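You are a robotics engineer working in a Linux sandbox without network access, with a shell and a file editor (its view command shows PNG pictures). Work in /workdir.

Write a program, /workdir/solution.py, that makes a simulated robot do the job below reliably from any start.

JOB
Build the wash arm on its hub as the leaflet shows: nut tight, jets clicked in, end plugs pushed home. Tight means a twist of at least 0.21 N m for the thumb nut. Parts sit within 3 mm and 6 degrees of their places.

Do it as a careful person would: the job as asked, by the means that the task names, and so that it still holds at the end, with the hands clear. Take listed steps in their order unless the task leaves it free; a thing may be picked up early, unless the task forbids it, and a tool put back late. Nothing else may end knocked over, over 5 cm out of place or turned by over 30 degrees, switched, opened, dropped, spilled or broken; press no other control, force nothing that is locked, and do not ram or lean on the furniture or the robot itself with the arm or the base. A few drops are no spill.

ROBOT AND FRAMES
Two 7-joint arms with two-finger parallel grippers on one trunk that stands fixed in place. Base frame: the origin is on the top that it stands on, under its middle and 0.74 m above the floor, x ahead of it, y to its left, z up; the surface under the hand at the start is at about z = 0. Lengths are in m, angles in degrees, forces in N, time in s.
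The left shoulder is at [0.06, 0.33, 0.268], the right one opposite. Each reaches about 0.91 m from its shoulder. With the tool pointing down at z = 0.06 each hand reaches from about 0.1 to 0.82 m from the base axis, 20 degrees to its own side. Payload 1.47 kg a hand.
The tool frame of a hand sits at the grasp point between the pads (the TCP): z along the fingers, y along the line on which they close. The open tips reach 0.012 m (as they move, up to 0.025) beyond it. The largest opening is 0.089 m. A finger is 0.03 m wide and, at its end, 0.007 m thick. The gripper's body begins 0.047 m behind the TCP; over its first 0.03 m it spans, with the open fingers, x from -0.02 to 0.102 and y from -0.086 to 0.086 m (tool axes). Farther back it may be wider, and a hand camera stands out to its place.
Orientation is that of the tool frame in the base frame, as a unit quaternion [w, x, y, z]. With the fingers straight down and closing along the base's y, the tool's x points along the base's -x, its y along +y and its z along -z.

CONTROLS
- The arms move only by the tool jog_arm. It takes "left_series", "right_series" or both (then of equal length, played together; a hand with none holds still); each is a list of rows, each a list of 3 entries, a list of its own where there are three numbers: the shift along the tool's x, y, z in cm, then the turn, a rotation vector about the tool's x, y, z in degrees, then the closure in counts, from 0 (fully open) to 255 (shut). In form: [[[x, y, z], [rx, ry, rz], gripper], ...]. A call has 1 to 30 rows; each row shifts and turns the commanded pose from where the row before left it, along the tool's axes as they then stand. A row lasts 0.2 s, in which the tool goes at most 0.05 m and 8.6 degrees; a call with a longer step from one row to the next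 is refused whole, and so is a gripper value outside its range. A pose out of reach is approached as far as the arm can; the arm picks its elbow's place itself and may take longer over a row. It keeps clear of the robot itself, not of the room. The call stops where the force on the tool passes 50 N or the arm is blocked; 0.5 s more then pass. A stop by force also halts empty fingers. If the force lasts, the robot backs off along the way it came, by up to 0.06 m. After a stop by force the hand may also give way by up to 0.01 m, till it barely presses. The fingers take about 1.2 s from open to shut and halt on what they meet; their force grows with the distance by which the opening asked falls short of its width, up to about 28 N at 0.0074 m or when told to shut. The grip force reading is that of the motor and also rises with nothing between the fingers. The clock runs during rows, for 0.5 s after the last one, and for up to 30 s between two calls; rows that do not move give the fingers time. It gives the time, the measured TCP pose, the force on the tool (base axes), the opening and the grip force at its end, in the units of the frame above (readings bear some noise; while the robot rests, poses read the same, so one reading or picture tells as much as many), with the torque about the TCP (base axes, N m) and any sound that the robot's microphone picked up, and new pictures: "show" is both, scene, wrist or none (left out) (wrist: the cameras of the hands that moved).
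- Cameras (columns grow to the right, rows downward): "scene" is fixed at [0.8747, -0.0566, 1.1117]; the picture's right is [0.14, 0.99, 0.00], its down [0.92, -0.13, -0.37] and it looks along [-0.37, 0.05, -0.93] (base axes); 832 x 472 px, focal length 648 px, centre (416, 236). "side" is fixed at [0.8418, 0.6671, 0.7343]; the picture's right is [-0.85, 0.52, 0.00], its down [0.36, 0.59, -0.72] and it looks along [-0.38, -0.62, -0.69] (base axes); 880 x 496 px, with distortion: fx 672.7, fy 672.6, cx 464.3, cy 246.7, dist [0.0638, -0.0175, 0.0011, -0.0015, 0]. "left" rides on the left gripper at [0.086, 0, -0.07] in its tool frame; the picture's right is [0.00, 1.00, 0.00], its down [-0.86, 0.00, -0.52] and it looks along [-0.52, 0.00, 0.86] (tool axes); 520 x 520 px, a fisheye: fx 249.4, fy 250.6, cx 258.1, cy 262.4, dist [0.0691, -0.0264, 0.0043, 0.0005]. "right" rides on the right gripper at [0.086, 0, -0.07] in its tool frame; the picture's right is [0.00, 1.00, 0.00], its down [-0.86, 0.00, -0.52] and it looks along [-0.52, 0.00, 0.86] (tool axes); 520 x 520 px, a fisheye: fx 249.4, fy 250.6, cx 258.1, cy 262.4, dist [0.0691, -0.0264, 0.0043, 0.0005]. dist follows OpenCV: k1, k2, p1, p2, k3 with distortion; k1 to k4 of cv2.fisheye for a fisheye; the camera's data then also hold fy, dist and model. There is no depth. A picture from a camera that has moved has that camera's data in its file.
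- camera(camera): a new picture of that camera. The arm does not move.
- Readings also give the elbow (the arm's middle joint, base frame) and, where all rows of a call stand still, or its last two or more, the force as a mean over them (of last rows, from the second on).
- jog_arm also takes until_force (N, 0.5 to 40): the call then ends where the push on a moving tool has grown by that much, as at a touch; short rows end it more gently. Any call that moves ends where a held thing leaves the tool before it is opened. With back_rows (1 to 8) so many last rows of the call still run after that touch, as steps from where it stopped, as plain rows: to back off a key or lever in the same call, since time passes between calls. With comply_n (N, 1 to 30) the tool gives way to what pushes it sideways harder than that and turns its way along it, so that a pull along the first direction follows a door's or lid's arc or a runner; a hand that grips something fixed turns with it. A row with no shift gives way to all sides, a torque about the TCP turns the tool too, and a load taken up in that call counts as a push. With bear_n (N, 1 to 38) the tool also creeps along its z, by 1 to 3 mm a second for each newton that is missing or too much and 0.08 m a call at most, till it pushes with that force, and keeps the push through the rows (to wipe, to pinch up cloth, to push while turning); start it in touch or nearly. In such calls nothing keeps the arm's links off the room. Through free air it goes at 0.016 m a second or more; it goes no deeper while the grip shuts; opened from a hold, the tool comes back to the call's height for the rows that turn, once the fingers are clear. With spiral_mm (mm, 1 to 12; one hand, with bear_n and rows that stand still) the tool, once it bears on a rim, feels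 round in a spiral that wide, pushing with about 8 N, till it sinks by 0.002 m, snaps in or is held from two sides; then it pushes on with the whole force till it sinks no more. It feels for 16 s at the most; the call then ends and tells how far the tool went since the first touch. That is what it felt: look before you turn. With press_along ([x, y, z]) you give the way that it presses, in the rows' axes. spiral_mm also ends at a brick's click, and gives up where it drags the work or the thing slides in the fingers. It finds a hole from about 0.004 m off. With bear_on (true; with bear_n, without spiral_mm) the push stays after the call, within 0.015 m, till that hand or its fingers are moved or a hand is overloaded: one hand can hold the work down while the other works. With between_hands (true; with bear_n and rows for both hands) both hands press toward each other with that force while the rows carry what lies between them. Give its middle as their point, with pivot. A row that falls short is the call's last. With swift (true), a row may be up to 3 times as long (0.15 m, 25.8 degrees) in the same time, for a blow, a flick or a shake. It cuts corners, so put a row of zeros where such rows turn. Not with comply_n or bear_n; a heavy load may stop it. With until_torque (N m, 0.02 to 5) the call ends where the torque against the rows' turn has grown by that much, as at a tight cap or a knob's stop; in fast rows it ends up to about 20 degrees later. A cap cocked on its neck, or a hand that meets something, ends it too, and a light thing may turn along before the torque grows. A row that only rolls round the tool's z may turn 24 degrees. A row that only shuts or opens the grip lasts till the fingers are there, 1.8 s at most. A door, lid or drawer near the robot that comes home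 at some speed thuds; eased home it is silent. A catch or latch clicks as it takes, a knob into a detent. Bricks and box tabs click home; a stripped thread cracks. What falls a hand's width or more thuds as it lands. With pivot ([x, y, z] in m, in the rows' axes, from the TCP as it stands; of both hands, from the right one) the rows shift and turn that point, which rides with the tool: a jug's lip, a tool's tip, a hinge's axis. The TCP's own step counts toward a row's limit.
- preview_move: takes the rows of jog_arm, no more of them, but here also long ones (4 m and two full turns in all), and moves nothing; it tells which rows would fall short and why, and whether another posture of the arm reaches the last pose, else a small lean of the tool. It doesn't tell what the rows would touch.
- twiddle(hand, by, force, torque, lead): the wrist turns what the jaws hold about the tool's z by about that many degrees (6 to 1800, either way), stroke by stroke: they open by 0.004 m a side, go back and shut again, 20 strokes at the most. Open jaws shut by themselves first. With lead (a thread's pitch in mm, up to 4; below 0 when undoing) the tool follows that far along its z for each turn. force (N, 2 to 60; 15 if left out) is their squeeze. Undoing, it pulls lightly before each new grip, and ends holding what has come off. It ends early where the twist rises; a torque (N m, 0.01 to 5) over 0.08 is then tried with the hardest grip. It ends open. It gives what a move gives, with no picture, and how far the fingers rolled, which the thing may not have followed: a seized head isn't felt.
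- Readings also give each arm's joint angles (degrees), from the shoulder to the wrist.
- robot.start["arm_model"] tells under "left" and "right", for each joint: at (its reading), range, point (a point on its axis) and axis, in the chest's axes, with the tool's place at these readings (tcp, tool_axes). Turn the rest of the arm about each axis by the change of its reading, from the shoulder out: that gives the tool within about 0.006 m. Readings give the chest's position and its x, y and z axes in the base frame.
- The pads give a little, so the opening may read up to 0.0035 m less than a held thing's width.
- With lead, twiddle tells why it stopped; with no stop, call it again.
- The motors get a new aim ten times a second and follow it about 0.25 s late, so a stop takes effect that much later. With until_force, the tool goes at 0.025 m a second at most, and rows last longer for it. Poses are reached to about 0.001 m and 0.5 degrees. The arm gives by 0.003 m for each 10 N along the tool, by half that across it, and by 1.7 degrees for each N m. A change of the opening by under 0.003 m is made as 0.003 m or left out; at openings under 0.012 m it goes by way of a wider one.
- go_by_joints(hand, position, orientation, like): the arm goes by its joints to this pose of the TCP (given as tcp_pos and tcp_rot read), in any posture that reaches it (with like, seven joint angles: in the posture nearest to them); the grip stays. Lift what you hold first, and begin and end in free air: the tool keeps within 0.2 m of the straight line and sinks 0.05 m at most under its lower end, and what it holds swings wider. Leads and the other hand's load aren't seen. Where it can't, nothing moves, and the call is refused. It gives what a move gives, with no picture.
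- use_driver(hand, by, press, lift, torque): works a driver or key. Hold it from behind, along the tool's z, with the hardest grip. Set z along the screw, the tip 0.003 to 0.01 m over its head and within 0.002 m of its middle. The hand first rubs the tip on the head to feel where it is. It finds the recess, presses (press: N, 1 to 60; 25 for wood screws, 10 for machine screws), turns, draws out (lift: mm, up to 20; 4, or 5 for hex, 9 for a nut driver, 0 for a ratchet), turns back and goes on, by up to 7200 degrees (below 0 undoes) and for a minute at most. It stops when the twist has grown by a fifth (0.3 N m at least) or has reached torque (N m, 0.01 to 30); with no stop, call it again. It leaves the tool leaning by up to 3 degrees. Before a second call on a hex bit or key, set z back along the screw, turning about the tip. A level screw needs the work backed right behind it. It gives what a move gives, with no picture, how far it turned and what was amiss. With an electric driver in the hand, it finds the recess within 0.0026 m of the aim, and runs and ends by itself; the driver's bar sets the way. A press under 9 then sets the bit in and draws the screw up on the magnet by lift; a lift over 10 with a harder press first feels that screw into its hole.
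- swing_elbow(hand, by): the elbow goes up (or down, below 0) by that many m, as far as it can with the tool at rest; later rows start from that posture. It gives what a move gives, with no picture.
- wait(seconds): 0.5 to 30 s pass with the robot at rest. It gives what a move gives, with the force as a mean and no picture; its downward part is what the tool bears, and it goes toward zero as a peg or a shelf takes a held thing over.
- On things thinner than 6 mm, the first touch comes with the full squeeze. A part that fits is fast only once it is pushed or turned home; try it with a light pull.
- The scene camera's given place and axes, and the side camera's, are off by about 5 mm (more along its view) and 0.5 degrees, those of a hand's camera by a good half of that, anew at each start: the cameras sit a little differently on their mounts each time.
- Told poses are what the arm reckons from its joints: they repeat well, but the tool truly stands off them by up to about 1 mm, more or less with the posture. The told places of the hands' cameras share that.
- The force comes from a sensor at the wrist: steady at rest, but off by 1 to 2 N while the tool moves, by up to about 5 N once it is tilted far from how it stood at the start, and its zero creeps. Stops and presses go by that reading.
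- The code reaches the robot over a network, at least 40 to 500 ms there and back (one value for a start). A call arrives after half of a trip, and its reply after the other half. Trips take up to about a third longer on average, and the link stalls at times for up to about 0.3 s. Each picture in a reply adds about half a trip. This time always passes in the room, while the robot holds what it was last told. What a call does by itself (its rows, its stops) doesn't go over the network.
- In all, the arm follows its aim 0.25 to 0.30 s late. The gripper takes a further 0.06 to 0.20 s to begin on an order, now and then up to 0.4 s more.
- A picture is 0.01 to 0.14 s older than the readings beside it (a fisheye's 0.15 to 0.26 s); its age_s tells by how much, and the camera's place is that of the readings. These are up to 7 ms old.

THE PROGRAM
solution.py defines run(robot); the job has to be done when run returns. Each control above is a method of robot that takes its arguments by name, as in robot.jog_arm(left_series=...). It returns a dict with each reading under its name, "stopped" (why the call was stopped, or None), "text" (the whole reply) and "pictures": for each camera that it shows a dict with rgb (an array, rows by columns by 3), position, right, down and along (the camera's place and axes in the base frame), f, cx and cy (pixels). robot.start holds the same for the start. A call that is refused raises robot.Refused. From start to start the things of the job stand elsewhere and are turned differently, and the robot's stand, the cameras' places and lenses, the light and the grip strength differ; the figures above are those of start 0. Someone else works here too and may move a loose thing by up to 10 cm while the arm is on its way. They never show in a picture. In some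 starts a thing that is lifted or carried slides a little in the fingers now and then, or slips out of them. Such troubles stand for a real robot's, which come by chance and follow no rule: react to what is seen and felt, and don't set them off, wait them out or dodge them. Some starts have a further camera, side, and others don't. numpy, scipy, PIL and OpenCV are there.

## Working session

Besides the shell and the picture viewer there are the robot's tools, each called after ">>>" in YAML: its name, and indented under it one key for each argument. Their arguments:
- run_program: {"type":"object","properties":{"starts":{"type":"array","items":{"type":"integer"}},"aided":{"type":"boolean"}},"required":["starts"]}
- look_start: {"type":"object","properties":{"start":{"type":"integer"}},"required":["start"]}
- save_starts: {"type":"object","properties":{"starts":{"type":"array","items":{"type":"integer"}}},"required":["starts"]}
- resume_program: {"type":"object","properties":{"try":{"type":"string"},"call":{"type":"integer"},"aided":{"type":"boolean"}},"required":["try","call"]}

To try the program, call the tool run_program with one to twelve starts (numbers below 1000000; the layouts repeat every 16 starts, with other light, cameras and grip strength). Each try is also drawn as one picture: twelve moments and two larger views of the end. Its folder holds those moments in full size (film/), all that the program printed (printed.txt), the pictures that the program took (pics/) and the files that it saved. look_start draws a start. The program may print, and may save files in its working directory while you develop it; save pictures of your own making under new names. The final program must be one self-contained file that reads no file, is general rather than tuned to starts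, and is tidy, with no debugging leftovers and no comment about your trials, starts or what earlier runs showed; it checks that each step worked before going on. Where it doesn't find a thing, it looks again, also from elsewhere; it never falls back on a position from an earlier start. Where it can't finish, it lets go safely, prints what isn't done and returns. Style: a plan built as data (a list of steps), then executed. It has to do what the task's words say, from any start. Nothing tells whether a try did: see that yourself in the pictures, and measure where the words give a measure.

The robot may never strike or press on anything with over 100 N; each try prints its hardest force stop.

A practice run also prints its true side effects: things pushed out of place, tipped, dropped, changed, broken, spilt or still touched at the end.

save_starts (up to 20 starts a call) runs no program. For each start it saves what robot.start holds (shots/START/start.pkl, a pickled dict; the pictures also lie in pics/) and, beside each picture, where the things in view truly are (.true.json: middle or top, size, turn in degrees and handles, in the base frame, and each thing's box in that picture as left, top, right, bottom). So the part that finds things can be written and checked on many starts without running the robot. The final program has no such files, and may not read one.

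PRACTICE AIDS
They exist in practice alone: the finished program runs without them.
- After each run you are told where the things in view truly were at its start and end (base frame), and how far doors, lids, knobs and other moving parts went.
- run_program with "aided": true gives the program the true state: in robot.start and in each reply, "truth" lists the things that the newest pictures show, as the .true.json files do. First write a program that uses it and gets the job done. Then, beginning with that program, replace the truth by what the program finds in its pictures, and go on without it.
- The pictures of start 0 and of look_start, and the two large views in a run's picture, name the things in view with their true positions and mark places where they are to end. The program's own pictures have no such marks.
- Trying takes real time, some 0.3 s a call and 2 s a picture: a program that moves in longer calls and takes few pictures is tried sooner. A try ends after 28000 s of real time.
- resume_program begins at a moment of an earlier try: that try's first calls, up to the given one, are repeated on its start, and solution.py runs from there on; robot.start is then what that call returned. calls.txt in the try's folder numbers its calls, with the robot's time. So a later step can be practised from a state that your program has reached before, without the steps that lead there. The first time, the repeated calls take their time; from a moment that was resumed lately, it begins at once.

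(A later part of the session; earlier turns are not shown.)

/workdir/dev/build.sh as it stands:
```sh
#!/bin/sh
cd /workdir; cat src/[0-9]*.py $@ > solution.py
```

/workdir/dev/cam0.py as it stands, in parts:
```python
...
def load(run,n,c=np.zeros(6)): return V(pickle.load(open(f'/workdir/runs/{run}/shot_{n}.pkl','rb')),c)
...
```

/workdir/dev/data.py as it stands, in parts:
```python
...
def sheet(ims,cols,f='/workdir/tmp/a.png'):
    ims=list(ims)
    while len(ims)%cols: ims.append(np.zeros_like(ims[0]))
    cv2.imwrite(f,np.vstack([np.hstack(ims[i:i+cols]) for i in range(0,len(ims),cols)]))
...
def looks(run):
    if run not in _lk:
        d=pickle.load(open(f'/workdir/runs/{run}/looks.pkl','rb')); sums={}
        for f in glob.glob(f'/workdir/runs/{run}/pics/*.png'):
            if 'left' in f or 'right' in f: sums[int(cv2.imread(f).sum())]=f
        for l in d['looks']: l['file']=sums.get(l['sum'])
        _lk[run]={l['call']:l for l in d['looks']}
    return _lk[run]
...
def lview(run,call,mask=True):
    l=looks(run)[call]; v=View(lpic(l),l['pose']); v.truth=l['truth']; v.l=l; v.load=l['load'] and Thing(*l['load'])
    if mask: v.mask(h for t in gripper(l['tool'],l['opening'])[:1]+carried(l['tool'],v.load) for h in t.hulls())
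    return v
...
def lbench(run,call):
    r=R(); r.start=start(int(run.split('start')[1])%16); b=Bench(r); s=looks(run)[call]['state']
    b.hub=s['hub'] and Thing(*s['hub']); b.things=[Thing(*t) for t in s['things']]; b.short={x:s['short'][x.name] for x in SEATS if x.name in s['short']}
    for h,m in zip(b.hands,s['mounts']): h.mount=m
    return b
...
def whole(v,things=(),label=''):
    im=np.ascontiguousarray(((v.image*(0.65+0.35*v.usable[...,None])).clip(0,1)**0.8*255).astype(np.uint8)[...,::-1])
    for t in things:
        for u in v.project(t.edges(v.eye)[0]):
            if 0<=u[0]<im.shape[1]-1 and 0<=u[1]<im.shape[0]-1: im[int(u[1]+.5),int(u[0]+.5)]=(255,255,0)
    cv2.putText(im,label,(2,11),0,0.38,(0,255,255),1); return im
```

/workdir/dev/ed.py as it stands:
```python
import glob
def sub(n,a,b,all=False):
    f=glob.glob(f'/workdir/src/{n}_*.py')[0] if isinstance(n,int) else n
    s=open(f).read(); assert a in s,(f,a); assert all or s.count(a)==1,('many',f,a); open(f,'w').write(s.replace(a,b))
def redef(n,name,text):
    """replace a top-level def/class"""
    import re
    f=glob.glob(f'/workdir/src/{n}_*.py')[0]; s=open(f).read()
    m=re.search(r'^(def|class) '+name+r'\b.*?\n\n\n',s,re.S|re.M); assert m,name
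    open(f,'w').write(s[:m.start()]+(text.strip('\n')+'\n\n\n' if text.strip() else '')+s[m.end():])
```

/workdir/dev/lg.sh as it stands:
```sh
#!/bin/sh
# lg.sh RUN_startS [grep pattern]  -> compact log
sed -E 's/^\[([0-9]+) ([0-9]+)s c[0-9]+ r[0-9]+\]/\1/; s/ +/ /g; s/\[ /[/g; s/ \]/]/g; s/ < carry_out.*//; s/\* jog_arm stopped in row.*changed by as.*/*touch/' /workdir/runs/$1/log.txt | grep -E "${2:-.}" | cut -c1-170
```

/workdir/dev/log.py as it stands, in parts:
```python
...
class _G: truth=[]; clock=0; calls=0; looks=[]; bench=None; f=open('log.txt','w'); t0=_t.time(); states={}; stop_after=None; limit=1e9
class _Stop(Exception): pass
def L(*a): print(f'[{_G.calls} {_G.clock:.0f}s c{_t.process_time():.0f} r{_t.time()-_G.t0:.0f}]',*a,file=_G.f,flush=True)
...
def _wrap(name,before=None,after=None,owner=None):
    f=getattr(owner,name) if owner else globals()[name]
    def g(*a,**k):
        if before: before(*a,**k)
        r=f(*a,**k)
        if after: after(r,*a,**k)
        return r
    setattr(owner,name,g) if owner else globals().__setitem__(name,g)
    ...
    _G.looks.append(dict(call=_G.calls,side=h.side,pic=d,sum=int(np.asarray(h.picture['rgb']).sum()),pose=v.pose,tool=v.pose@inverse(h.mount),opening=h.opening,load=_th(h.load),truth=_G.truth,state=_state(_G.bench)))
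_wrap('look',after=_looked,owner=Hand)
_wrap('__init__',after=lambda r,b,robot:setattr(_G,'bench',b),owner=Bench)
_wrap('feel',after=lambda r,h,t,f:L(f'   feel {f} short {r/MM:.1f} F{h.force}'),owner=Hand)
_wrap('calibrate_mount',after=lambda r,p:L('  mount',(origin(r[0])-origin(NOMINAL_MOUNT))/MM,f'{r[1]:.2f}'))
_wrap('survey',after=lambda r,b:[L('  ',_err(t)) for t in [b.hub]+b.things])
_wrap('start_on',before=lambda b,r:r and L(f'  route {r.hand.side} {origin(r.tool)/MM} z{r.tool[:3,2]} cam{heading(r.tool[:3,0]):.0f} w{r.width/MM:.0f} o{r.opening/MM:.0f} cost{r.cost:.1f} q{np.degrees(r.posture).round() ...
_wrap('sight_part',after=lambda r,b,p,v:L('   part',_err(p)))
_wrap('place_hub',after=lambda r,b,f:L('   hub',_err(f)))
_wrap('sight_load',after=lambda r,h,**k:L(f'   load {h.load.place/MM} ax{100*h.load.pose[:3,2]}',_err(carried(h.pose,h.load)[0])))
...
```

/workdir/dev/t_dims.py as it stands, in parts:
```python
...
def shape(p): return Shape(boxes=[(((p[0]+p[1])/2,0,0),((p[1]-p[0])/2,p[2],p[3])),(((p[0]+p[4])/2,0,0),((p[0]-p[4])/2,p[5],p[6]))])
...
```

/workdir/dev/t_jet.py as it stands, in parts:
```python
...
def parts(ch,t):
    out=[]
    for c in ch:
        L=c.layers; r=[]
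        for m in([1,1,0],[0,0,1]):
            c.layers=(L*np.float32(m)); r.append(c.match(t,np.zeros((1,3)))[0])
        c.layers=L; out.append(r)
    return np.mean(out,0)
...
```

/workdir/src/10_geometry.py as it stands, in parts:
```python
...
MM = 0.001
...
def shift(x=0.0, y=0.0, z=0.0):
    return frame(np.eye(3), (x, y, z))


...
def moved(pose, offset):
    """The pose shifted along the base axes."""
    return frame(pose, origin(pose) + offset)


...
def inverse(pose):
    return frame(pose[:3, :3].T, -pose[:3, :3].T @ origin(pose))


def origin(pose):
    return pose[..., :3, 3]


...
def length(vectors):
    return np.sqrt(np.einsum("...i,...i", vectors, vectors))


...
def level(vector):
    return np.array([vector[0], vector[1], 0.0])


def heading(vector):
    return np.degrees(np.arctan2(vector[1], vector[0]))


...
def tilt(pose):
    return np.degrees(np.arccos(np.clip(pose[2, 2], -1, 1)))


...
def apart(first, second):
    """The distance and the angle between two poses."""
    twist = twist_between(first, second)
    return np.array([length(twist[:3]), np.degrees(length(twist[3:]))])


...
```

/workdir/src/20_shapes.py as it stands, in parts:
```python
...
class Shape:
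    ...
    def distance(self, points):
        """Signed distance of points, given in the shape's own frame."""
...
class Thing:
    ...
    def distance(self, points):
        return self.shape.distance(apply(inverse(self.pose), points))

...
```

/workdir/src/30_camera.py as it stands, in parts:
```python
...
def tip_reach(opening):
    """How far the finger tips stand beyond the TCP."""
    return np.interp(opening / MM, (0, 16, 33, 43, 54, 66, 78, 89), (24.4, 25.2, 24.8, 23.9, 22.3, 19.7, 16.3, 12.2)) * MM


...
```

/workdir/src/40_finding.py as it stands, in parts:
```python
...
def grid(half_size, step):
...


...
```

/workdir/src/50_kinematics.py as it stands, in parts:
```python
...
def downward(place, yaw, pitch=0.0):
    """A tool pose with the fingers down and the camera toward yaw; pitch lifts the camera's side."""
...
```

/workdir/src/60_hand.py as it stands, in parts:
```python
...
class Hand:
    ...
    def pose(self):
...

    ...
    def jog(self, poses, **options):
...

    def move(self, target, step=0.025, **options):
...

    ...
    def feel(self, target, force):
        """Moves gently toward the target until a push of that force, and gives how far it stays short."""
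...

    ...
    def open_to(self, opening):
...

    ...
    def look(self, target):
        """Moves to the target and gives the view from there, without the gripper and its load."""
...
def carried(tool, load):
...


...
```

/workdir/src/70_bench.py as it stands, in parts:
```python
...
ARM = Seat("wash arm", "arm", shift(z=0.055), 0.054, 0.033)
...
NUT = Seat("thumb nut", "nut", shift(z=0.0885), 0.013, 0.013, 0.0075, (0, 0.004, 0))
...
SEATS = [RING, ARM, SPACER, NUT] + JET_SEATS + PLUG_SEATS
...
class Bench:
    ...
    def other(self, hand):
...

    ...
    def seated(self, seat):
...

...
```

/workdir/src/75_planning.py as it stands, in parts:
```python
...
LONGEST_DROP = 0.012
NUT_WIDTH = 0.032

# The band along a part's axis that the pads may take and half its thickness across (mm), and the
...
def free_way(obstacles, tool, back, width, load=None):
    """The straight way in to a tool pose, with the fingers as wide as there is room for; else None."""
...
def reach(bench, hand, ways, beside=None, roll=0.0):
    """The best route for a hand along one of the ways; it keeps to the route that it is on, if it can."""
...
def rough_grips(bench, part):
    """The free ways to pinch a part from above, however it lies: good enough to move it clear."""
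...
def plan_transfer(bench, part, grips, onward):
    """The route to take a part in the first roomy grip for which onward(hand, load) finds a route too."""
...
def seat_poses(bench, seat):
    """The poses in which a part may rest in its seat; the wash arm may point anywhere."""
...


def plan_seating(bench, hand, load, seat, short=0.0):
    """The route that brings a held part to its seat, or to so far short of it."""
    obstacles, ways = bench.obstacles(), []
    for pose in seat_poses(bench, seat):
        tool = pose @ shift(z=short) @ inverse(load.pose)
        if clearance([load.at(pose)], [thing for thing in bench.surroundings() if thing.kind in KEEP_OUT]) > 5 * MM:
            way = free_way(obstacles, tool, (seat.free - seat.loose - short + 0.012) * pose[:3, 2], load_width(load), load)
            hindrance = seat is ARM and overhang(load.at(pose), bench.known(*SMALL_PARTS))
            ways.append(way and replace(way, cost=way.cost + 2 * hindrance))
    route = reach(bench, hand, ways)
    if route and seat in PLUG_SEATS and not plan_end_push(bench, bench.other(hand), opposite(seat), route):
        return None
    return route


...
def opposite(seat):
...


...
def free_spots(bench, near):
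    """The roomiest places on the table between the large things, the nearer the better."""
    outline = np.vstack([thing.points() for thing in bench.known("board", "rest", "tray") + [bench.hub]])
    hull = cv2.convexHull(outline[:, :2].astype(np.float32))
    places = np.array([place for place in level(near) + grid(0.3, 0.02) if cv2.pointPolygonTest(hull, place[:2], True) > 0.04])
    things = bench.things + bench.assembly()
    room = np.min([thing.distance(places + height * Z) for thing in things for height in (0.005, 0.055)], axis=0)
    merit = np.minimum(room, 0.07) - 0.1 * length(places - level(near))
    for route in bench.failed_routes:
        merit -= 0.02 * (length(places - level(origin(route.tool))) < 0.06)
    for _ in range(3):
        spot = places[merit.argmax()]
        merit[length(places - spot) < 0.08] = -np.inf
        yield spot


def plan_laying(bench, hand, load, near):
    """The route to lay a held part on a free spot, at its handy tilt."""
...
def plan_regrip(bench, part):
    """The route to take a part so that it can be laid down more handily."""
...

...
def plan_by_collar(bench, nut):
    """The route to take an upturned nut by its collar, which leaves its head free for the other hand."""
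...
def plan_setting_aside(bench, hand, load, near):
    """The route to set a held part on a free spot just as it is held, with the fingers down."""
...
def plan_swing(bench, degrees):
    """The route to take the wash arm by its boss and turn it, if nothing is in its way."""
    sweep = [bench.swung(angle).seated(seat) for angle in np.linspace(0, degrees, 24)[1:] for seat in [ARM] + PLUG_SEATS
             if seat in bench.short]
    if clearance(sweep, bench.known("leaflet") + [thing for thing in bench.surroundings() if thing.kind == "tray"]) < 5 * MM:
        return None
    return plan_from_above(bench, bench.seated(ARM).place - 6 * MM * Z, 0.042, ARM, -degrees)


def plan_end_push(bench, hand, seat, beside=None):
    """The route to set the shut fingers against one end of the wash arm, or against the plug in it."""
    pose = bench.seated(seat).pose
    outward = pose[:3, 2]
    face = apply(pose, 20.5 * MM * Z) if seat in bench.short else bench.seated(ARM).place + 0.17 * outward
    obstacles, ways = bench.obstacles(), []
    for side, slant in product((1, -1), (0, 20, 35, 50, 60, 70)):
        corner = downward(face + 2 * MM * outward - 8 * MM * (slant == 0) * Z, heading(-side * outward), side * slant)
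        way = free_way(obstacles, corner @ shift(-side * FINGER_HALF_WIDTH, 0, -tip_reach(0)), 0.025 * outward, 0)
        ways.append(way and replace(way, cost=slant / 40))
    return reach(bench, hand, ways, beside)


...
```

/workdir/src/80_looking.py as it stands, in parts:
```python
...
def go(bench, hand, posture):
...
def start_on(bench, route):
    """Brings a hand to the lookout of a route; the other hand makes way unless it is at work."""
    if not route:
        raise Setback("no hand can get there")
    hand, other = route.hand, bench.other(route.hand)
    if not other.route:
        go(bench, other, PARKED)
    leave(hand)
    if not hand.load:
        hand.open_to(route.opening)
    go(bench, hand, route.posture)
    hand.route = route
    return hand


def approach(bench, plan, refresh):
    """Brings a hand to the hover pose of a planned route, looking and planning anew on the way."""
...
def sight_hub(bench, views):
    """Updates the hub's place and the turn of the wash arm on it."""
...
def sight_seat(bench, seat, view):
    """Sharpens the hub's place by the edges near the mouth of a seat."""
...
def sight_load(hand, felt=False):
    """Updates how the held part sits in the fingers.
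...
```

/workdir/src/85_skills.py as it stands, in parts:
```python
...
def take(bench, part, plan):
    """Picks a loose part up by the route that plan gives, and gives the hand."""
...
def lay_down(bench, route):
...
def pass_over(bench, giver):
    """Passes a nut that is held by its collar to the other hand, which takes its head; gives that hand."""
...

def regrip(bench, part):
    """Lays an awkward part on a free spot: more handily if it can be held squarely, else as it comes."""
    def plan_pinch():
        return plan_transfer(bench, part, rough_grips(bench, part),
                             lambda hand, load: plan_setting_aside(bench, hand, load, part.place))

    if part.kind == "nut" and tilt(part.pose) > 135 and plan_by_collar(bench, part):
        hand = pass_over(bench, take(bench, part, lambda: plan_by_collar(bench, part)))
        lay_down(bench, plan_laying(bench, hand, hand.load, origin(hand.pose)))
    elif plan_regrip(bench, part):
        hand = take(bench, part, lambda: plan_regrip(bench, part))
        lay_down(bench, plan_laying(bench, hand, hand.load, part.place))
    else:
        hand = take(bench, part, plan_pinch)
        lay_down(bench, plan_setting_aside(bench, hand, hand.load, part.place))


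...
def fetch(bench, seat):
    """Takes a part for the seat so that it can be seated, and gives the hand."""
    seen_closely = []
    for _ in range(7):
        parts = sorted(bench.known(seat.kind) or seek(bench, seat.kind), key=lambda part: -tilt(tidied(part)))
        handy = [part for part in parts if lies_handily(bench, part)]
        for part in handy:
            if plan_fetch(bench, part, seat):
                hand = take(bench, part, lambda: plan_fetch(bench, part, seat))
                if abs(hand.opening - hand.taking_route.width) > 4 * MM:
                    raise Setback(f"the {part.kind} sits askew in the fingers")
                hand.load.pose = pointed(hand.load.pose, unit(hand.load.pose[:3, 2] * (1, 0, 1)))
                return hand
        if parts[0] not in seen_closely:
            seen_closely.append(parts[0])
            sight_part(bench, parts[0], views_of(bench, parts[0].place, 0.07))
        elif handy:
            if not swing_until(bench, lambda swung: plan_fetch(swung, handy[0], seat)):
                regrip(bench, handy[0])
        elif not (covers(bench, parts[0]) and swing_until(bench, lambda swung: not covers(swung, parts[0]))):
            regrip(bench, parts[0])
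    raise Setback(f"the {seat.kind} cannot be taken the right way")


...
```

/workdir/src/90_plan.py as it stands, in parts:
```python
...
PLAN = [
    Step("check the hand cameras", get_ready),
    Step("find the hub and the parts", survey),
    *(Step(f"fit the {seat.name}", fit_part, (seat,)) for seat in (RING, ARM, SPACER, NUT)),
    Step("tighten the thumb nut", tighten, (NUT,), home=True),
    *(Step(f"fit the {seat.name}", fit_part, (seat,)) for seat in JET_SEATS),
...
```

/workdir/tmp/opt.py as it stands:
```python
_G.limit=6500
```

```bash
cd /workdir && cat > tmp/e.py <<'EOF'
exec(open('/workdir/dev/ed.py').read())
sub(80,'''    go(bench, hand, route.posture)
    hand.route = route
''','''    bench.failed_routes.append(route)
    go(bench, hand, route.posture)
    hand.route = bench.failed_routes.pop()
''')
sub(75,'''    room = np.min([thing.distance(places + height * Z) for thing in things for height in (0.005, 0.055)], axis=0)
    merit = np.minimum(room, 0.07) - 0.1 * length(places - level(near))
''','''    room = np.min([thing.distance(places + height * Z) - 0.08 * (thing.kind in ("tray", "leaflet"))
                   for thing in things for height in (0.005, 0.055)], axis=0)
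    stretch = np.min([length(places - level(hand.linkage.shoulder)) for hand in bench.hands], axis=0)
    merit = np.minimum(room, 0.07) - 0.1 * length(places - level(near)) - 0.5 * np.maximum(np.abs(stretch - 0.47) - 0.1, 0)
''')
sub(75,"level(near) + grid(0.3, 0.02)","level(near) + grid(0.44, 0.02)")
sub(75,"The roomiest places on the table between the large things, the nearer the better.","The roomiest places in easy reach on the table between the large things, the nearer the better.")
redef(85,'regrip','''
def regrip(bench, part):
    """Lays an awkward part on a free spot: more handily if it can be held squarely, else as it comes."""
    def plan_pinch():
        return plan_transfer(bench, part, rough_grips(bench, part),
                             lambda hand, load: plan_setting_aside(bench, hand, load, part.place))

    if plan_regrip(bench, part):
        hand = take(bench, part, lambda: plan_regrip(bench, part))
        lay_down(bench, plan_laying(bench, hand, hand.load, part.place))
    else:
        hand = take(bench, part, plan_pinch)
        lay_down(bench, plan_setting_aside(bench, hand, hand.load, part.place))
''')
sub(85,'''        elif handy:
''','''        elif seat is NUT and tilt(parts[0].pose) > 135 and plan_by_collar(bench, parts[0]):
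            hand = pass_over(bench, take(bench, parts[0], lambda: plan_by_collar(bench, parts[0])))
            if plan_seating(bench, hand, hand.load, seat):
                return hand
            lay_down(bench, plan_laying(bench, hand, hand.load, origin(hand.pose)))
        elif handy:
''')
EOF
python3 tmp/e.py; dev/lg.sh 022_start49 | awk '/STEP fit the first end/{f=1} /Traceback/{f=0} f' > tmp/l.txt; head -42 tmp/l.txt
```

```text
493 STEP fit the first end plug
493 route right [378.5 244.5 70.] z[0. -0. -1.] cam45 w75 o89 cost0.3 q[59 28 -2 92 1 60 12]
498 part plug [399.6 265.3 28.5] t90 h89.3 s1.30 ERR[-0.4 0.3 -0.5] (t0 y90.0)
498 > swing_until
498 route right [514.4 -65.8 73.] z[0. -0. -1.] cam2 w42 o56 cost0.2 q[31 10 7 112 -1 58 37]
502 hub rotor [515.5 -66.1 0.] t0 h1.9 s0.57
503 hub rotor [515.2 -66. 0.] t0 h1.9 s0.56
505 feel 4 short 1.2 F[-0.5 0.5 -0.5]
509 route right [399.9 288.3 44.3] z[-0. 0. -1.] cam89 w29 o43 cost1.6 q[63 38 0 79 0 64 -26]
512 part plug [399.6 265.2 28.5] t90 h89.3 s1.32 ERR[-0.4 0.2 -0.5] (t0 y90.0)
513 part plug [399.8 265.1 28.6] t90 h90.6 s1.30 ERR[-0.2 0.1 -0.4] (t0 y90.0)
515 feel 4 short 0.3 F[-0.7 0.6 -0.5]
517 took w30.0 (plan 28.5) load [-22.8 0. 15.9] ax[100. 0. -0.3]
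517 route right [683.6 -155.8 70.8] z[-0. 0. -1.] cam-28 w29 o43 cost0.5 q[15 30 -2 90 1 60 40]
520 hub rotor [514.1 -67.9 0.] t0 h-27.7 s0.64
520 hub rotor [514. -68.3 0.] t0 h-27.5 s0.63
520 load [-22.8 -0. 15.1] ax[100. -0. 1.2] plug [626.4 -182.8 125.8] t91 h-27.9 s0.59 ERR[0.4 0.2 0.8] (t0 y-28.0)
521 hub rotor [514.1 -68. 0.] t0 h-27.7 s0.64
521 hub rotor [514.1 -68. 0.] t0 h-27.7 s0.00
521 load [-22.8 -0.1 14.6] ax[100. -0. 2.9] plug [693.8 -162.7 55.2] t91 h-27.9 s0.62 ERR[-0.2 0.3 1.2] (t0 y-28.0)
525 *touch
525 feel 3 short 11.7 F[1.1 -0.2 -0.9]
526 hub rotor [514.1 -68. 0.] t0 h-27.7 s0.00
526 load [-22.8 -0.1 14.5] ax[99.9 -0. 3.4] plug [692.5 -157.8 53.7] t90 h-27.9 s0.61 ERR[0.5 0.2 0.7] (t2 y-28.0)
526 try 1 [-0. -0.1 -0.4]
528 *touch
528 feel 6 short 4.8 F[0.6 -0.1 -0.8]
529 hub rotor [514.1 -68. 0.] t0 h-27.7 s0.00
529 load [-22.8 -0.1 14.5] ax[99.9 -0. 3.4] plug [690.6 -159.6 54.1] t91 h-27.3 s0.65 ERR[0.6 0.4 1.1] (t1 y-27.0)
529 try 2 [-0.1 -0.1 0.9]
531 feel 6 short 3.8 F[4. -1.7 -1.4]
532 hub rotor [514.1 -68. 0.] t0 h-27.7 s0.00
532 load [-22.8 -0.1 14.5] ax[99.9 0. 3.3] plug [689.3 -158.9 55.7] t90 h-27.3 s0.64 ERR[0.3 0.1 0.7] (t2 y-27.0)
532 try 3 [0.4 0.8 -0.4]
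534 *touch
534 feel 6 short 6.2 F[0.7 0. -0.9]
535 hub rotor [514.1 -68. 0.] t0 h-27.7 s0.00
535 load [-22.8 -0.1 14.6] ax[100. 0. 3.] plug [690.8 -158.1 53.8] t90 h-27.2 s0.62 ERR[-0.2 -0.1 0.8] (t1 y-27.0)
535 try 4 [-0.6 -1.2 -0.4]
537 *touch
537 feel 6 short 5.7 F[1.3 -0.4 -1.1]
538 hub rotor [514.1 -68. 0.] t0 h-27.7 s0.00
```

```bash
cd /workdir && export OMP_NUM_THREADS=1 OPENBLAS_NUM_THREADS=1 && for s in 49 51 57 60 61; do echo == $s; dev/lg.sh 022_start$s | awk '/STEP fit the first end/{f=1} /Traceback/{f=0} f' | awk '/ took /{printf "\n%s took ax%s ",$1,$(NF-2)} /feel [36] /{printf "%s ",$5} /inserted/{printf "IN@%s(%s) ",$1,$4} /pressed/{printf "P%s%s ",$3,substr($4,12,6)} /SETBACK/{printf "SB@%s ",$1} /sits/{printf "sits:%s ",$6}'; echo; done; cat > tmp/t.py <<'EOF'
exec(open('/workdir/dev/data.py').read())
ims=[]
for run,c in (('022_start49',520),('022_start49',529),('022_start51',597)):
    c=min(looks(run),key=lambda k:abs(k-c)); v=lview(run,c); l=v.l; b=lbench(run,c)
    ims.append(whole(v,carried(l['tool'],v.load)+[b.seated(ARM)],str(c)))
sheet(ims,3)
EOF
python3 tmp/t.py
```

```text
== 49

517 took axax[100. 11.7 4.8 3.8 6.2 5.7 4.9 3.3 7.1 3.4 7.0 4.9 4.4 5.5 4.9 5.2 5.1 2.9 7.5 SB@577 2.7 
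592 took axax[-100. 11.8 2.8 5.0 4.8 8.0 4.9 3.1 4.8 7.4 3.1 4.7 4.5 7.7 3.3 7.3 2.8 7.6 4.4 SB@652 5.4 
667 took axax[-100. 12.5 3.5 IN@677(24.5) P(np.False_,0.0151 sits:True 
711 took axax[-100. 11.8 5.2 3.0 3.9 6.2 4.0 5.1 4.8 5.7 4.7 4.8 5.2 8.5 1.9 IN@757(23.8) P(np.False_,0.0173 sits:False sits:False SB@785 SB@925 SB@1042 
== 51

561 took axax[-100. SB@564 2.1 
578 took axax[100. 10.9 4.6 5.9 4.0 5.6 2.5 IN@600(23.7) SB@607 sits:False sits:True 
648 took axax[-100. 11.2 1.9 IN@659(23.9) P(np.False_,0.0164 sits:False sits:False SB@689 SB@784 SB@878 
== 57

465 took axax[100. 12.2 1.9 IN@476(23.6) P(np.False_,0.0156 sits:True 
510 took axax[-100. 11.4 4.2 4.3 4.8 5.8 5.8 3.4 6.1 3.8 6.5 3.8 5.8 5.9 3.3 6.7 4.9 2.7 7.0 SB@569 1.9 
583 took axax[-100. 13.0 4.6 5.3 3.5 6.5 4.0 6.4 4.9 4.7 5.4 5.0 5.0 2.9 7.1 5.0 5.6 2.4 IN@638(24.3) P(np.False_,0.0159 SB@661 
== 60

526 took axax[100. 11.9 3.1 6.2 3.2 7.6 3.3 6.4 4.7 5.5 5.2 3.0 6.8 5.2 4.6 3.3 5.8 5.7 5.5 SB@586 1.7 
601 took axax[-100. 10.6 2.9 5.9 3.4 5.4 5.8 3.9 5.8 5.1 5.0 5.2 5.8 4.2 4.0 5.9 4.4 6.7 3.4 SB@661 1.6 
675 took axax[-100. 11.3 3.6 6.7 3.2 3.8 6.8 6.1 5.1 3.1 7.3 2.6 IN@712(24.5) P(np.False_,0.0144 sits:True 
751 took axax[100. 2.3 
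771 took axax[100. 2.1 
792 took axax[100. 2.5 SB@804 
817 took axax[100. 2.0 
837 took axax[100. 2.1 
858 took axax[100. 2.0 SB@870 
883 took axax[100. 2.5 
904 took axax[100. 2.2 
925 took axax[100. 2.2 SB@937 
== 61

442 took axax[-100. 11.1 2.1 IN@453(23.9) SB@457 SB@459 SB@461 SB@462 sits:False sits:True 
503 took axax[-100. 11.5 2.3 IN@514(24.0) P(np.False_,0.0168 SB@535 
```

View /workdir/tmp/a.png

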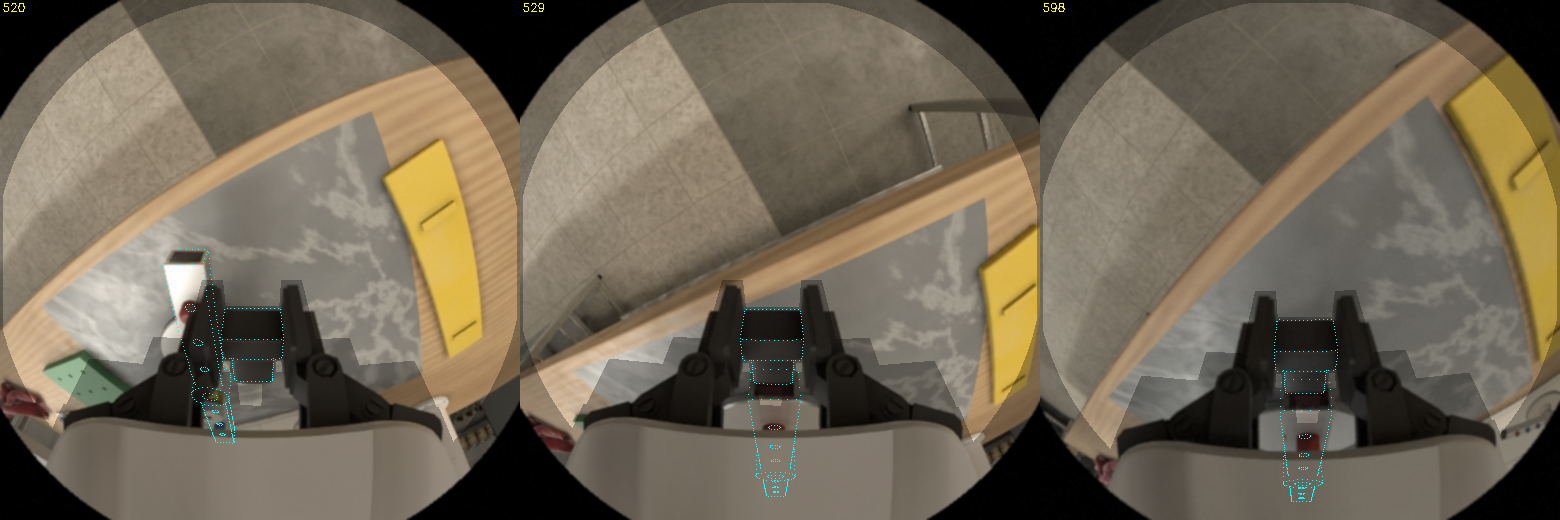

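```bash
cd /workdir
cat > dev/resume.py <<'EOF'
import sys,pickle,base64
d=pickle.load(open(f'/workdir/runs/{sys.argv[1]}/looks.pkl','rb'))['states']
c,(name,st)=[x for x in d.items() if sys.argv[2] in x[1][0]][int(sys.argv[3]) if len(sys.argv)>3 else 0]
open('/workdir/tmp/state.py','w').write(f'''
import base64 as _b
_S=_p.loads(_b.b64decode({base64.b64encode(pickle.dumps(st))!r}))
def _restore(r,b,robot):
    s=_S; b.hub=Thing(*s['hub']); b.things=[Thing(*t) for t in s['things']]; b.short={{x:s['short'][x.name] for x in SEATS if x.name in s['short']}}; b.last_seen=s['last_seen']
    for h,m,c in zip(b.hands,s['mounts'],s['closures']): h.mount=m; h.closure=c
_wrap('__init__',after=_restore,owner=Bench)
_G.calls={c}
PLAN[:]=PLAN[[s.name for s in PLAN].index({name!r}):]
''')
print(c,name)
EOF
python3 - <<'EOF'
exec(open('/workdir/dev/ed.py').read())
sub('dev/log.py',"_wrap('look',after=_looked,owner=Hand)","""_wrap('look',after=_looked,owner=Hand)
_G.full=open('full.txt','w')
def _called(r,h,control,end=None,may_stop=False,**k):
    x=' | '.join(l[:260] for l in r['text'].split('\\n') if l and not l.startswith(('left_','right_','clock','chest','picture','truth','truly')))
    _G.text=x
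    print(_G.calls,h.side[0],control,{a:(len(v) if 'series' in a else v) for a,v in k.items() if a not in('hand','position','like','orientation')},origin(h.pose)/MM,'E',(origin(h.pose)-origin(h.aim if end is None else end))/MM,f'{apart(h.pose,h.aim)[1]:.1f}','F',h.force,'q',np.degrees(h.posture).round().astype(int),x,file=_G.full,flush=True)
_wrap('call',after=_called,owner=Hand)""")
EOF
python3 dev/resume.py 022_start57 'first end plug'; python3 dev/resume.py 022_start49 'first end plug' 1;  dev/lg.sh 022_start49 | awk '$1>=584 && $1<=606' | grep -v "^... hub"
```

```text
441 fit the first end plug
585 fit the first end plug
585 part plug [571.2 -250.7 10.7] t90 h-0.0 s0.92 ERR[0.2 0.3 -0.3] (t0 y0.0)
585 STEP fit the first end plug
585 route right [400. 173. 44.2] z[-0. -0. -1.] cam90 w29 o43 cost1.8 q[57 18 0 109 0 53 -33]
587 part plug [399.7 195.4 28.4] t90 h-89.9 s1.32 ERR[-0.3 0.4 -0.6] (t0 y-90.0)
588 part plug [400. 195.3 28.6] t90 h-90.5 s1.35 ERR[-0. 0.3 -0.4] (t0 y-90.0)
590 feel 4 short 0.2 F[-0.3 0.4 -0.6]
592 took w30.0 (plan 28.5) load [22.9 0. 15.9] ax[-100. -0.3 -0.1]
592 route right [683.2 -156.6 70.8] z[-0. -0. -1.] cam152 w29 o43 cost1.4 q[7 49 1 59 -1 72 -144]
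595 load [22.9 0. 14.6] ax[-100. -0. 1.2] plug [714.7 -229.5 126.9] t91 h-27.9 s0.32 ERR[-0.3 0.5 0.9] (t0 y-28.0)
596 load [22.9 -0. 14.6] ax[-100. -0. 1.7] plug [692.1 -164.3 55.] t91 h-28.4 s0.40 ERR[0.1 0.7 1.] (t1 y-28.0)
600 *touch
600 feel 3 short 11.8 F[0.7 0. -1.2]
601 load [22.9 -0. 14.7] ax[-100. -0. 1.1] plug [691.4 -158.8 53.8] t90 h-28.9 s0.42 ERR[0.4 0.2 0.8] (t1 y-29.0)
601 try 1 [-0.1 -0.2 -0.1]
603 feel 6 short 2.8 F[3.8 -1.8 -1.1]
604 load [22.9 -0. 14.8] ax[-100. -0. 0.6] plug [686. -162.1 54.7] t90 h-29.9 s0.38 ERR[0. -0.1 0.7] (t1 y-30.0)
604 try 0 [-0.1 -0.3 -0.2]
606 *touch
606 feel 6 short 5.0 F[-1.8 1.2 -0.8]
```

```bash
cd /workdir && cat > tmp/e.py <<'EOF'
exec(open('/workdir/dev/ed.py').read())
sub(75,"NUT_WIDTH = 0.032\n","NUT_WIDTH, TUBE_WIDTH, BOSS_WIDTH = 0.032, 0.030, 0.042\n")
sub(75,"6 * MM * Z, 0.042, ARM","6 * MM * Z, BOSS_WIDTH, ARM")
sub(75,"def plan_end_push(",'''def plan_steadying(bench, seat, beside):
    """The route to take the wash arm by its sides, beside the hand that brings a plug to this seat."""
    inward, obstacles, ways = -bench.seated(seat).pose[:3, 2], bench.obstacles(ARM), []
    for distance, yaw, lean in product((0.11, 0.06, 0.15), (0, 180), (0, 20, -20, 40, 60)):
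        tips = downward(bench.seated(ARM).place + distance * inward, heading(inward) + yaw, lean) @ shift(z=9 * MM)
        way = free_way(obstacles, tips @ shift(z=-tip_reach(TUBE_WIDTH)), 0.045 * Z, TUBE_WIDTH)
        ways.append(way and replace(way, cost=abs(lean) / 40 + 5 * abs(distance - 0.11)))
    return reach(bench, bench.other(beside.hand), ways, beside)


def plan_end_push(''')
sub(75,"not plan_end_push(bench, bench.other(hand), opposite(seat), route)","not plan_steadying(bench, seat, route)")
EOF
python3 tmp/e.py; cat > tmp/x.py <<'EOF'
def _exp(bench, seat):
    hand=fetch(bench,seat)
    plan=lambda: plan_seating(bench, hand, hand.load, seat, 2 * MM)
    start_on(bench,plan())
    helper=approach(bench,lambda:plan_steadying(bench,seat,hand.route),lambda h,v:sight_hub(bench,v))
    helper.feel(helper.route.tool,4); helper.open_to(0); L('held',helper.opening,helper.force)
    def refresh(hand, views):
        sight_hub(bench, views); sight_seat(bench, seat, views[-1]); sight_load(hand)
    approach(bench,plan,refresh)
    held = hand.pose @ hand.load.pose
    goal = min(seat_poses(bench, seat), key=lambda pose: apart(pose, held)[1])
    entry, outward = goal @ shift(z=seat.mouth - seat.loose) @ inverse(hand.load.pose), goal[:3, 2]
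    side=np.cross(Z,outward); B=np.array([-outward,side,Z])
    def rel(): return f'{B@(origin(hand.pose)-origin(entry))/MM} F{B@hand.force} H{B@helper.force}'
    for dy,dz in ((0,0),(2,1),(-2,-1.5),(1,-2),(-1.5,2),(0,0)):
        e=moved(entry,(dy*side+dz*Z)*MM)
        hand.move(moved(e,3*MM*outward))
        hand.jog([hand.aim]*3,bear_n=12,spiral_mm=4,press_along=(hand.aim[:3,:3].T@-outward).tolist(),may_stop=True); hand.aim=hand.pose
        L('X spiral',dy,dz,rel(),_G.text)
        hand.look(hand.aim); sight_load(hand,felt=True); L('X rest',rel())
        hand.look(moved(hand.aim,(8*MM-(origin(hand.aim)-origin(entry))@outward)*outward)); sight_load(hand,felt=True); L('X out',rel())
    for dz in (-2,-1,0,1,2):
        for dy in (-2,-1,0,1,2):
            e=moved(entry,(dy*side+dz*Z)*MM)
            hand.move(moved(e,4*MM*outward)); a=rel()
            hand.move(moved(e,-7*MM*outward),3*MM,may_stop=True); L('X hop',dy,dz,a.split('F')[0],rel())
            hand.move(moved(e,8*MM*outward),5*MM,may_stop=True)
    raise _Stop()
PLAN[0].action=_exp
EOF
python3 dev/resume.py 022_start57 'first end plug'; dev/build.sh dev/log.py tmp/opt.py tmp/state.py tmp/x.py
```

```text
441 fit the first end plug
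```

>>> resume_program:
  try: "022_start57"
  call: 441
  aided: true

```text
start 57: the program ran to its end; ended at 1210 s after 37 calls; force stops 0; side effects: arm plug0 is still touched; wash arm leaflet is still touched; picture: runs/023_start57/film.png
truly, at the start (base frame, m): wash arm hub middle [0.496, -0.073, 0.047], turned -5.0 degrees; bearing ring middle [0.46, 0.175, 0.023], turned 90.0 degrees; wash arm middle [0.438, -0.368, 0.026], turned -33.0 degrees; end plug middle [0.4, 0.195, 0.029], turned -90.0 degrees; end plug middle [0.4, 0.265, 0.029], turned 90.0 degrees; brass spacer middle [0.46, 0.23, 0.022], turned 90.0 degrees; blue jet middle [0.565, 0.23, 0.021], turned 90.0 degrees; blue jet middle [0.445, 0.328, 0.008], turned 0.0 degrees; red jet middle [0.565, 0.18, 0.021], turned 90.0 degrees; blue jet middle [0.515, 0.28, 0.021], turned 90.0 degrees; blue jet middle [0.36, 0.32, 0.008], turned 102.0 degrees; red jet middle [0.515, 0.18, 0.021], turned 90.0 degrees; thumb nut middle [0.491, 0.333, 0.015], turned -162.0 degrees; green drying board middle [0.48, 0.23, 0.013], turned 90.0 degrees; wash arm leaflet middle [0.175, -0.002, 0.133], turned 93.0 degrees; blue saucer middle [0.38, 0.5, 0.018], turned 90.0 degrees
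truly, at the end (base frame, m): wash arm hub middle [0.497, -0.073, 0.047], turned -5.0 degrees; bearing ring middle [0.496, -0.073, 0.035], turned 89.0 degrees; wash arm middle [0.497, -0.073, 0.055], turned -2.0 degrees; end plug middle [0.675, -0.033, 0.143], turned -3.0 degrees; end plug middle [0.396, 0.068, 0.011], turned 0.0 degrees; brass spacer middle [0.497, -0.074, 0.076], turned 88.0 degrees; blue jet middle [0.545, -0.075, 0.069], turned 18.0 degrees; blue jet middle [0.586, -0.076, 0.069], turned 171.0 degrees; red jet middle [0.627, -0.077, 0.069], turned 72.0 degrees; blue jet middle [0.449, -0.072, 0.069], turned 85.0 degrees; blue jet middle [0.408, -0.07, 0.069], turned 83.0 degrees; red jet middle [0.367, -0.069, 0.069], turned 88.0 degrees; thumb nut middle [0.497, -0.073, 0.088], turned 4.0 degrees; wash arm leaflet middle [0.177, 0.0, 0.133], turned 93.0 degrees; green drying board middle [0.48, 0.23, 0.013], turned 90.0 degrees; yellow drying board middle [0.453, -0.392, 0.008], turned 83.0 degrees
Could not fit the first end plug: no hand can get there.
Could not fit the first end plug: stopped in row 5 (right hand): the arm was blocked (upper arm on something outside); the commanded pose is now the measured one.
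Could not let go: the left hand has no free way.
Could not let go: the left hand has no free way.
Could not let go: the left hand has no free way.
Could not fit the first end plug: the left hand has no free way.
Could not let go: the left hand has no free way.
Could not let go: the left hand has no free way.
Could not let go: the left hand has no free way.
Could not fit the first end plug: the left hand has no free way.
Could not let go: the left hand has no free way.
Could not let go: the left hand has no free way.
Could not let go: the left hand has no free way.
Could not fit the first end plug: the left hand has no free way.
Could not let go: the left hand has no free way.
Could not let go: the left hand has no free way.
Could not let go: the left hand has no free way.
Could not fit the first end plug: the left hand has no free way.
Could not let go: the left hand has no free way.
Could not let go: the left hand has no free way.
Could not let go: the left hand has no free way.
Could not fit the first end plug: the left hand has no free way.
Could not let go: the left hand has no free way.
Could not let go: the left hand has no free way.
Could not let go: the left hand has no free way.
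Could not fit the first end plug: the left hand has no free way.
Could not let go: the left hand has no free way.
Could not let go: the left hand has no free way.
Could not let go: the left hand has no free way.
Could not draw the hands clear: the left hand has no free way.
Not done: fit the first end plug; fit the second end plug; push both end plugs home; look the wash arm over
calls 478 clock 1210 cpu 23 real 1184
```

```bash
cd /workdir && dev/lg.sh 023_start57 | head -28; tail -9 runs/023_start57/full.txt | cut -c1-230 | sed -E 's/ +/ /g'; cat src/50_kinematics.py
```

```text
441 STEP fit the first end plug
441 route right [397.9 287.7 47.9] z[0. -0. -1.] cam91 w29 o43 cost3.6 q[63 37 0 79 0 63 -28]
444 part plug [398.6 265.3 28.5] t90 h90.8 s1.28 ERR[-1.4 0.3 -0.5] (t0 y90.0)
445 part plug [399.1 265. 28.4] t90 h90.8 s1.31 ERR[-0.9 0. -0.6] (t0 y90.0)
447 feel 4 short 0.3 F[-0.2 -0.3 0.2]
449 took w30.1 (plan 28.5) load [-23.1 0. 19.8] ax[100. -0.2 0.]
449 SETBACK no hand can get there < start_on < _exp
449 > let_go
449 > lay_down
449 route right [418.9 67.6 31.3] z[0. -0. -1.] cam0 w29 o43 cost0.4 q[55 19 0 107 0 54 55]
452 *touch
452 feel 3 short 2.0 F[-0.2 -0.3 0.4]
456 part plug [395.4 68. 10.7] t90 h-0.1 s0.99 ERR[-0.6 0. -0.3] (t0 y0.0)
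456 STEP fit the first end plug
456 route right [399. 172.6 47.7] z[-0. -0. -1.] cam-89 w29 o43 cost3.4 q[87 39 -33 84 22 64 139]
458 part plug [398.1 195.1 28.3] t90 h-89.0 s1.17 ERR[-1.9 0.1 -0.7] (t0 y-90.0)
459 part plug [398.7 195.1 28.1] t90 h-89.0 s1.23 ERR[-1.3 0.1 -0.9] (t0 y-90.0)
461 feel 4 short 1.0 F[-0.2 -0.2 0.]
463 took w30.1 (plan 28.5) load [-22.6 0. 19.3] ax[100. 0.2 0.1]
463 route right [685.7 -79.7 74.4] z[0. 0. -1.] cam-2 w29 o43 cost2.6 q[27 49 -1 58 1 72 28]
464 route left [385.3 -68.9 70.9] z[-0. -0. -1.] cam-2 w30 o44 cost0.4 q[52 0 -1 128 0 52 49]
471 hub rotor [496.2 -71.1 -0.] t0 h-1.2 s0.58
472 hub rotor [496. -71.4 -0.] t0 h-1.3 s0.54
474 feel 4 short 0.6 F[-0.9 -0.3 0.6]
475 held 0.0301 [-1.2 -0.9 0.6]
475 route right [686.6 -75.7 74.4] z[0. 0. -1.] cam-1 w29 o43 cost1.1 q[22 50 9 57 -7 73 31]
476 * jog_arm stopped in row 5 (right hand): the arm was blocked (upper arm on somet 
476 SETBACK stopped in row 5 (right hand): the arm was blocked (upper arm on something outside); the commanded pose is now the measured one < call < jog < leave < start_o
469 l go_by_joints {} [330.5 -8.1 222. ] E [0.7 0. 0.9] 0.1 F [-1. -0.1 0.8] q [ 48 -6 3 125 0 61 49] 
470 l go_by_joints {} [337.7 -17.1 165.7] E [ 0.5 0. -0.2] 0.1 F [-0.9 0. 0.2] q [ 48 0 4 128 0 52 49] 
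471 l jog_arm {'left_series': 3, 'show': 'wrist'} [337.7 -17.1 166.2] E [0.5 0. 0.3] 0.1 F [-1.1 -0.2 0.1] q [ 48 0 4 128 0 52 49] left joints allow a turn about the tool's z of: [220.0, -120.0]
472 l jog_arm {'left_series': 6, 'show': 'wrist'} [387. -68.7 116.1] E [0.8 0.1 0.2] 0.1 F [-0.7 0. 0.4] q [ 50 16 0 116 0 48 50] left joints allow a turn about the tool's z of: [260.0, -130.0]
473 l jog_arm {'left_series': 1} [386.9 -68.7 116.1] E [0.8 0.3 0.2] 0.2 F [-0.9 0.2 0.3] q [ 50 16 0 116 0 48 50] left joints allow a turn about the tool's z of: [260.0, -130.0]
474 l jog_arm {'left_series': 12, 'until_force': 4} [386.5 -69.1 71.3] E [ 0.4 -0.1 0.4] 0.2 F [-0.9 -0.3 0.6] q [ 50 21 0 117 0 42 50] left joints allow a turn about the tool's z of: [260.0, -160.0]
475 l jog_arm {'left_series': 1} [386.4 -69.4 71.4] E [ 0.3 -0.4 0.5] 0.1 F [-1.2 -0.9 0.6] q [ 50 21 0 117 0 42 50] left joints allow a turn about the tool's z of: [260.0, -160.0]
477 l jog_arm {'left_series': 1} [386.4 -69.3 71.4] E [ 0.3 -0.3 0.5] 0.1 F [-0.9 -0.2 0.4] q [ 50 21 0 117 0 42 50] left joints allow a turn about the tool's z of: [260.0, -160.0] | the right upper arm leant on somethin
478 l jog_arm {'left_series': 5} [385.3 -69.7 138.1] E [-0.8 -0.7 -0.8] 0.1 F [-0.7 -0.1 0.5] q [ 50 14 1 114 0 51 50] left joints allow a turn about the tool's z of: [230.0, -130.0] | hardest press of base, trunk or arm s
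# ---------------------------------------------------------------- an arm's joints

class Linkage:
    """The kinematics of one arm. Postures are arrays of seven joint angles in radians."""

    def __init__(self, start, side):
        model = start["arm_model"][side]
        chest = frame(np.transpose(start["chest axes"]), start["chest position"])
        self.rest = np.radians(model["at"])
        self.points = apply(chest, model["point"])
        self.axes = unit(np.array(model["axis"]) @ chest[:3, :3].T)
        self.tool = chest @ frame(Rotation.from_matrix(np.transpose(model["tool_axes"])).as_matrix(), model["tcp"])
        self.lower, self.upper = np.radians(np.add(model["range"], (8, -8))).T
        self.lower[3] = np.radians(40)
        self.shoulder = self.points[0]

    def forward(self, postures):
        """For each posture the tool's pose, and a point and an axis of each joint."""
        carried = np.tile(np.eye(4), (len(postures), 1, 1))
        points, axes = [], []
        for angle, point, axis in zip((postures - self.rest).T, self.points, self.axes):
            points.append(carried[:, :3, :3] @ point + origin(carried))
            axes.append(carried[:, :3, :3] @ axis)
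            joint = np.tile(np.eye(4), (len(postures), 1, 1))
            joint[:, :3, :3] = Rotation.from_rotvec(angle[:, None] * axis).as_matrix()
            joint[:, :3, 3] = point - joint[:, :3, :3] @ point
            carried = carried @ joint
        return carried @ self.tool, np.stack(points, 1), np.stack(axes, 1)

    def solve(self, pose, postures, ease=0.0, rounds=6):
        """Each posture led to the pose, easing back to its third joint's angle; and which of them got there."""
        relaxed = postures * np.eye(7)[2]
        for remaining in reversed(range(rounds)):
            tools, points, axes = self.forward(postures)
            spin = Rotation.from_matrix(pose[:3, :3] @ tools[:, :3, :3].transpose(0, 2, 1)).as_rotvec()
            error = np.c_[origin(pose) - origin(tools), 0.2 * spin]
            slopes = np.concatenate([np.cross(axes, origin(tools)[:, None] - points), 0.2 * axes], -1)
            drift = ease * (remaining > 5) * (relaxed - postures) * (0, 0, 1, 0, 0.05, 0, 0.03)
            wanted = error - np.einsum("nji,nj->ni", slopes, drift)
            gram = slopes.transpose(0, 2, 1) @ slopes + 1e-4 * np.eye(6)
            step = drift + (slopes @ np.linalg.solve(gram, wanted[..., None]))[..., 0]
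            step /= np.maximum(1, np.abs(step).max(1, keepdims=True) / 0.5)
            postures = np.clip(postures + step, self.lower, self.upper)
        return postures, length(error) < 0.5 * MM

    def postures(self, pose):
        """The distinct postures that reach a pose."""
        if length(apply(pose, -0.247 * Z) - self.shoulder) > 0.72:
            return np.zeros((0, 7))
        swing = heading(apply(pose, -0.247 * Z) - self.shoulder) * self.axes[0, 2]
        wrists = ((0, 70), (0, -50), (90, 80), (-90, 80), (90, -60), (-90, -60))
        seeds = [(swing + swivel, 10, -swivel, 80, *wrist, spin)
                 for swivel, wrist, spin in product((0, 30, 55), wrists, (-110, 0, 110))]
        postures, reached = self.solve(pose, np.radians(seeds), ease=0.3, rounds=28)
        postures = postures[reached]
        return postures[np.unique(np.round(4 * postures), axis=0, return_index=True)[1]]

    def strain(self, postures):
        """Grows as the elbow swivels and as joints near the ends of their travel."""
        travel = (2 * postures - self.lower - self.upper) / (self.upper - self.lower)
        return (travel ** 4).sum(-1) + 0.3 * np.abs(postures[..., 2])

    def balls(self, postures):
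        """Centres of balls of LINK_RADIUS that hold the links from the upper arm to the wrist."""
        _, points, axes = self.forward(postures)
        shoulder, _, bend, elbow, wrist, _, flange = points.transpose(1, 0, 2)
        forearm = wrist + 0.7 * axes[:, 4] * ((elbow - wrist) * axes[:, 4]).sum(-1, keepdims=True)
        balls = [*np.linspace(shoulder, bend, 6)[3:], elbow, *np.linspace(forearm, wrist, 5), flange]
        balls += [points[:, joint] + side * bulge * axes[:, joint] for joint, bulge in ((3, 0.06), (5, 0.035)) for side in (-1, 1)]
        return np.stack(balls, 1)

    def shoulder_balls(self, postures):
        """The same for the bulge on the inner side of the shoulder."""
        _, points, axes = self.forward(postures)
        inward, along = self.axes[0, 2] * axes[:, 1], unit(points[:, 2] - self.shoulder)
        bulge = ((0.072, 0), (0.072, 0.04), (0.066, 0.08), (0.045, 0.125))
        return np.stack([self.shoulder + aside * inward + rise * along for aside, rise in bulge], 1)


LINK_RADIUS = 0.06


def downward(place, yaw, pitch=0.0):
    """A tool pose with the fingers down and the camera toward yaw; pitch lifts the camera's side."""
    return flat(place, yaw) @ turn(X, 180) @ turn(Y, pitch)
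```

```bash
cd /workdir && export OMP_NUM_THREADS=1 OPENBLAS_NUM_THREADS=1 && tail -2 runs/023_start57/full.txt | sed -E 's/.*z of: [^|]*//'; grep -E "^46[3-8] " runs/023_start57/full.txt | sed -E 's/ +/ /g; s/(left|right) joints allow[^|]*//' | cut -c1-200; sed -n 466,480p runs/023_start57/calls.txt | tr '\n' ';'; ls runs/023_start57/film; sed -i "s/'left_','right_',/'left_','right_','left joints','right joints',/" dev/log.py; python3 - <<'EOF'
import cv2
im=cv2.imread('/workdir/runs/023_start57/film.png'); print(im.shape); h=im.shape[0]
cv2.imwrite('/workdir/tmp/a.png',im[int(h*.6):])
EOF
```

```text
| the right upper arm leant on something, up to 7 N | hardest press of base, trunk or arm so far: 46 N | stops so far: 1
| hardest press of base, trunk or arm so far: 46 N | stops so far: 1
463 r jog_arm {'right_series': 6} [399.5 172. 145.2] E [ 0.4 -0.1 0.3] 0.2 F [-0.1 -0.3 -0.3] q [ 81 34 -32 88 19 63 133] 
464 r go_by_joints {} [671.8 -29.3 144.5] E [-0.6 -0. -0.4] 0.3 F [-0.3 -0.3 -0.3] q [27 49 -1 59 1 72 28] 
465 l jog_arm {'left_series': 1} [393.6 442.9 869.8] E [ 0.1 -0.1 1. ] 0.0 F [-1. -0.3 0.3] q [ 24 -20 0 75 -90 88 0] 
466 l go_by_joints {} [298.9 497.2 879.6] E [ 0.9 -0.7 -0.2] 0.3 F [-1. -0.5 0.5] q [ 21 -26 2 72 -87 95 0] 
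467 l go_by_joints {} [491.3 292.1 670.8] E [0.1 1.2 0.8] 0.2 F [-1.3 -0.6 0.3] q [ 32 -20 1 90 -59 84 16] 
468 l go_by_joints {} [472.3 96.4 419.5] E [-0.6 0.5 0.5] 0.3 F [-1. -0.2 0.6] q [ 38 -13 4 108 -29 73 32] 
466 1184.6 s go_by_joints;467 1186.9 s go_by_joints;468 1188.7 s go_by_joints;469 1191.0 s go_by_joints;470 1192.2 s go_by_joints;471 1193.7 s jog_arm;472 1197.3 s jog_arm;473 1198.8 s jog_arm;474 1202.0 s jog_arm;475 1203.4 s jog_arm;476 1206.1 s jog_arm;477 1207.5 s jog_arm;478 1210.1 s jog_arm;00_0s.png
01_23s.png
02_82s.png
03_134s.png
04_173s.png
05_218s.png
06_312s.png
07_501s.png
08_621s.png
09_769s.png
10_1054s.png
11_1210s.png
(1000, 1280, 3)
```

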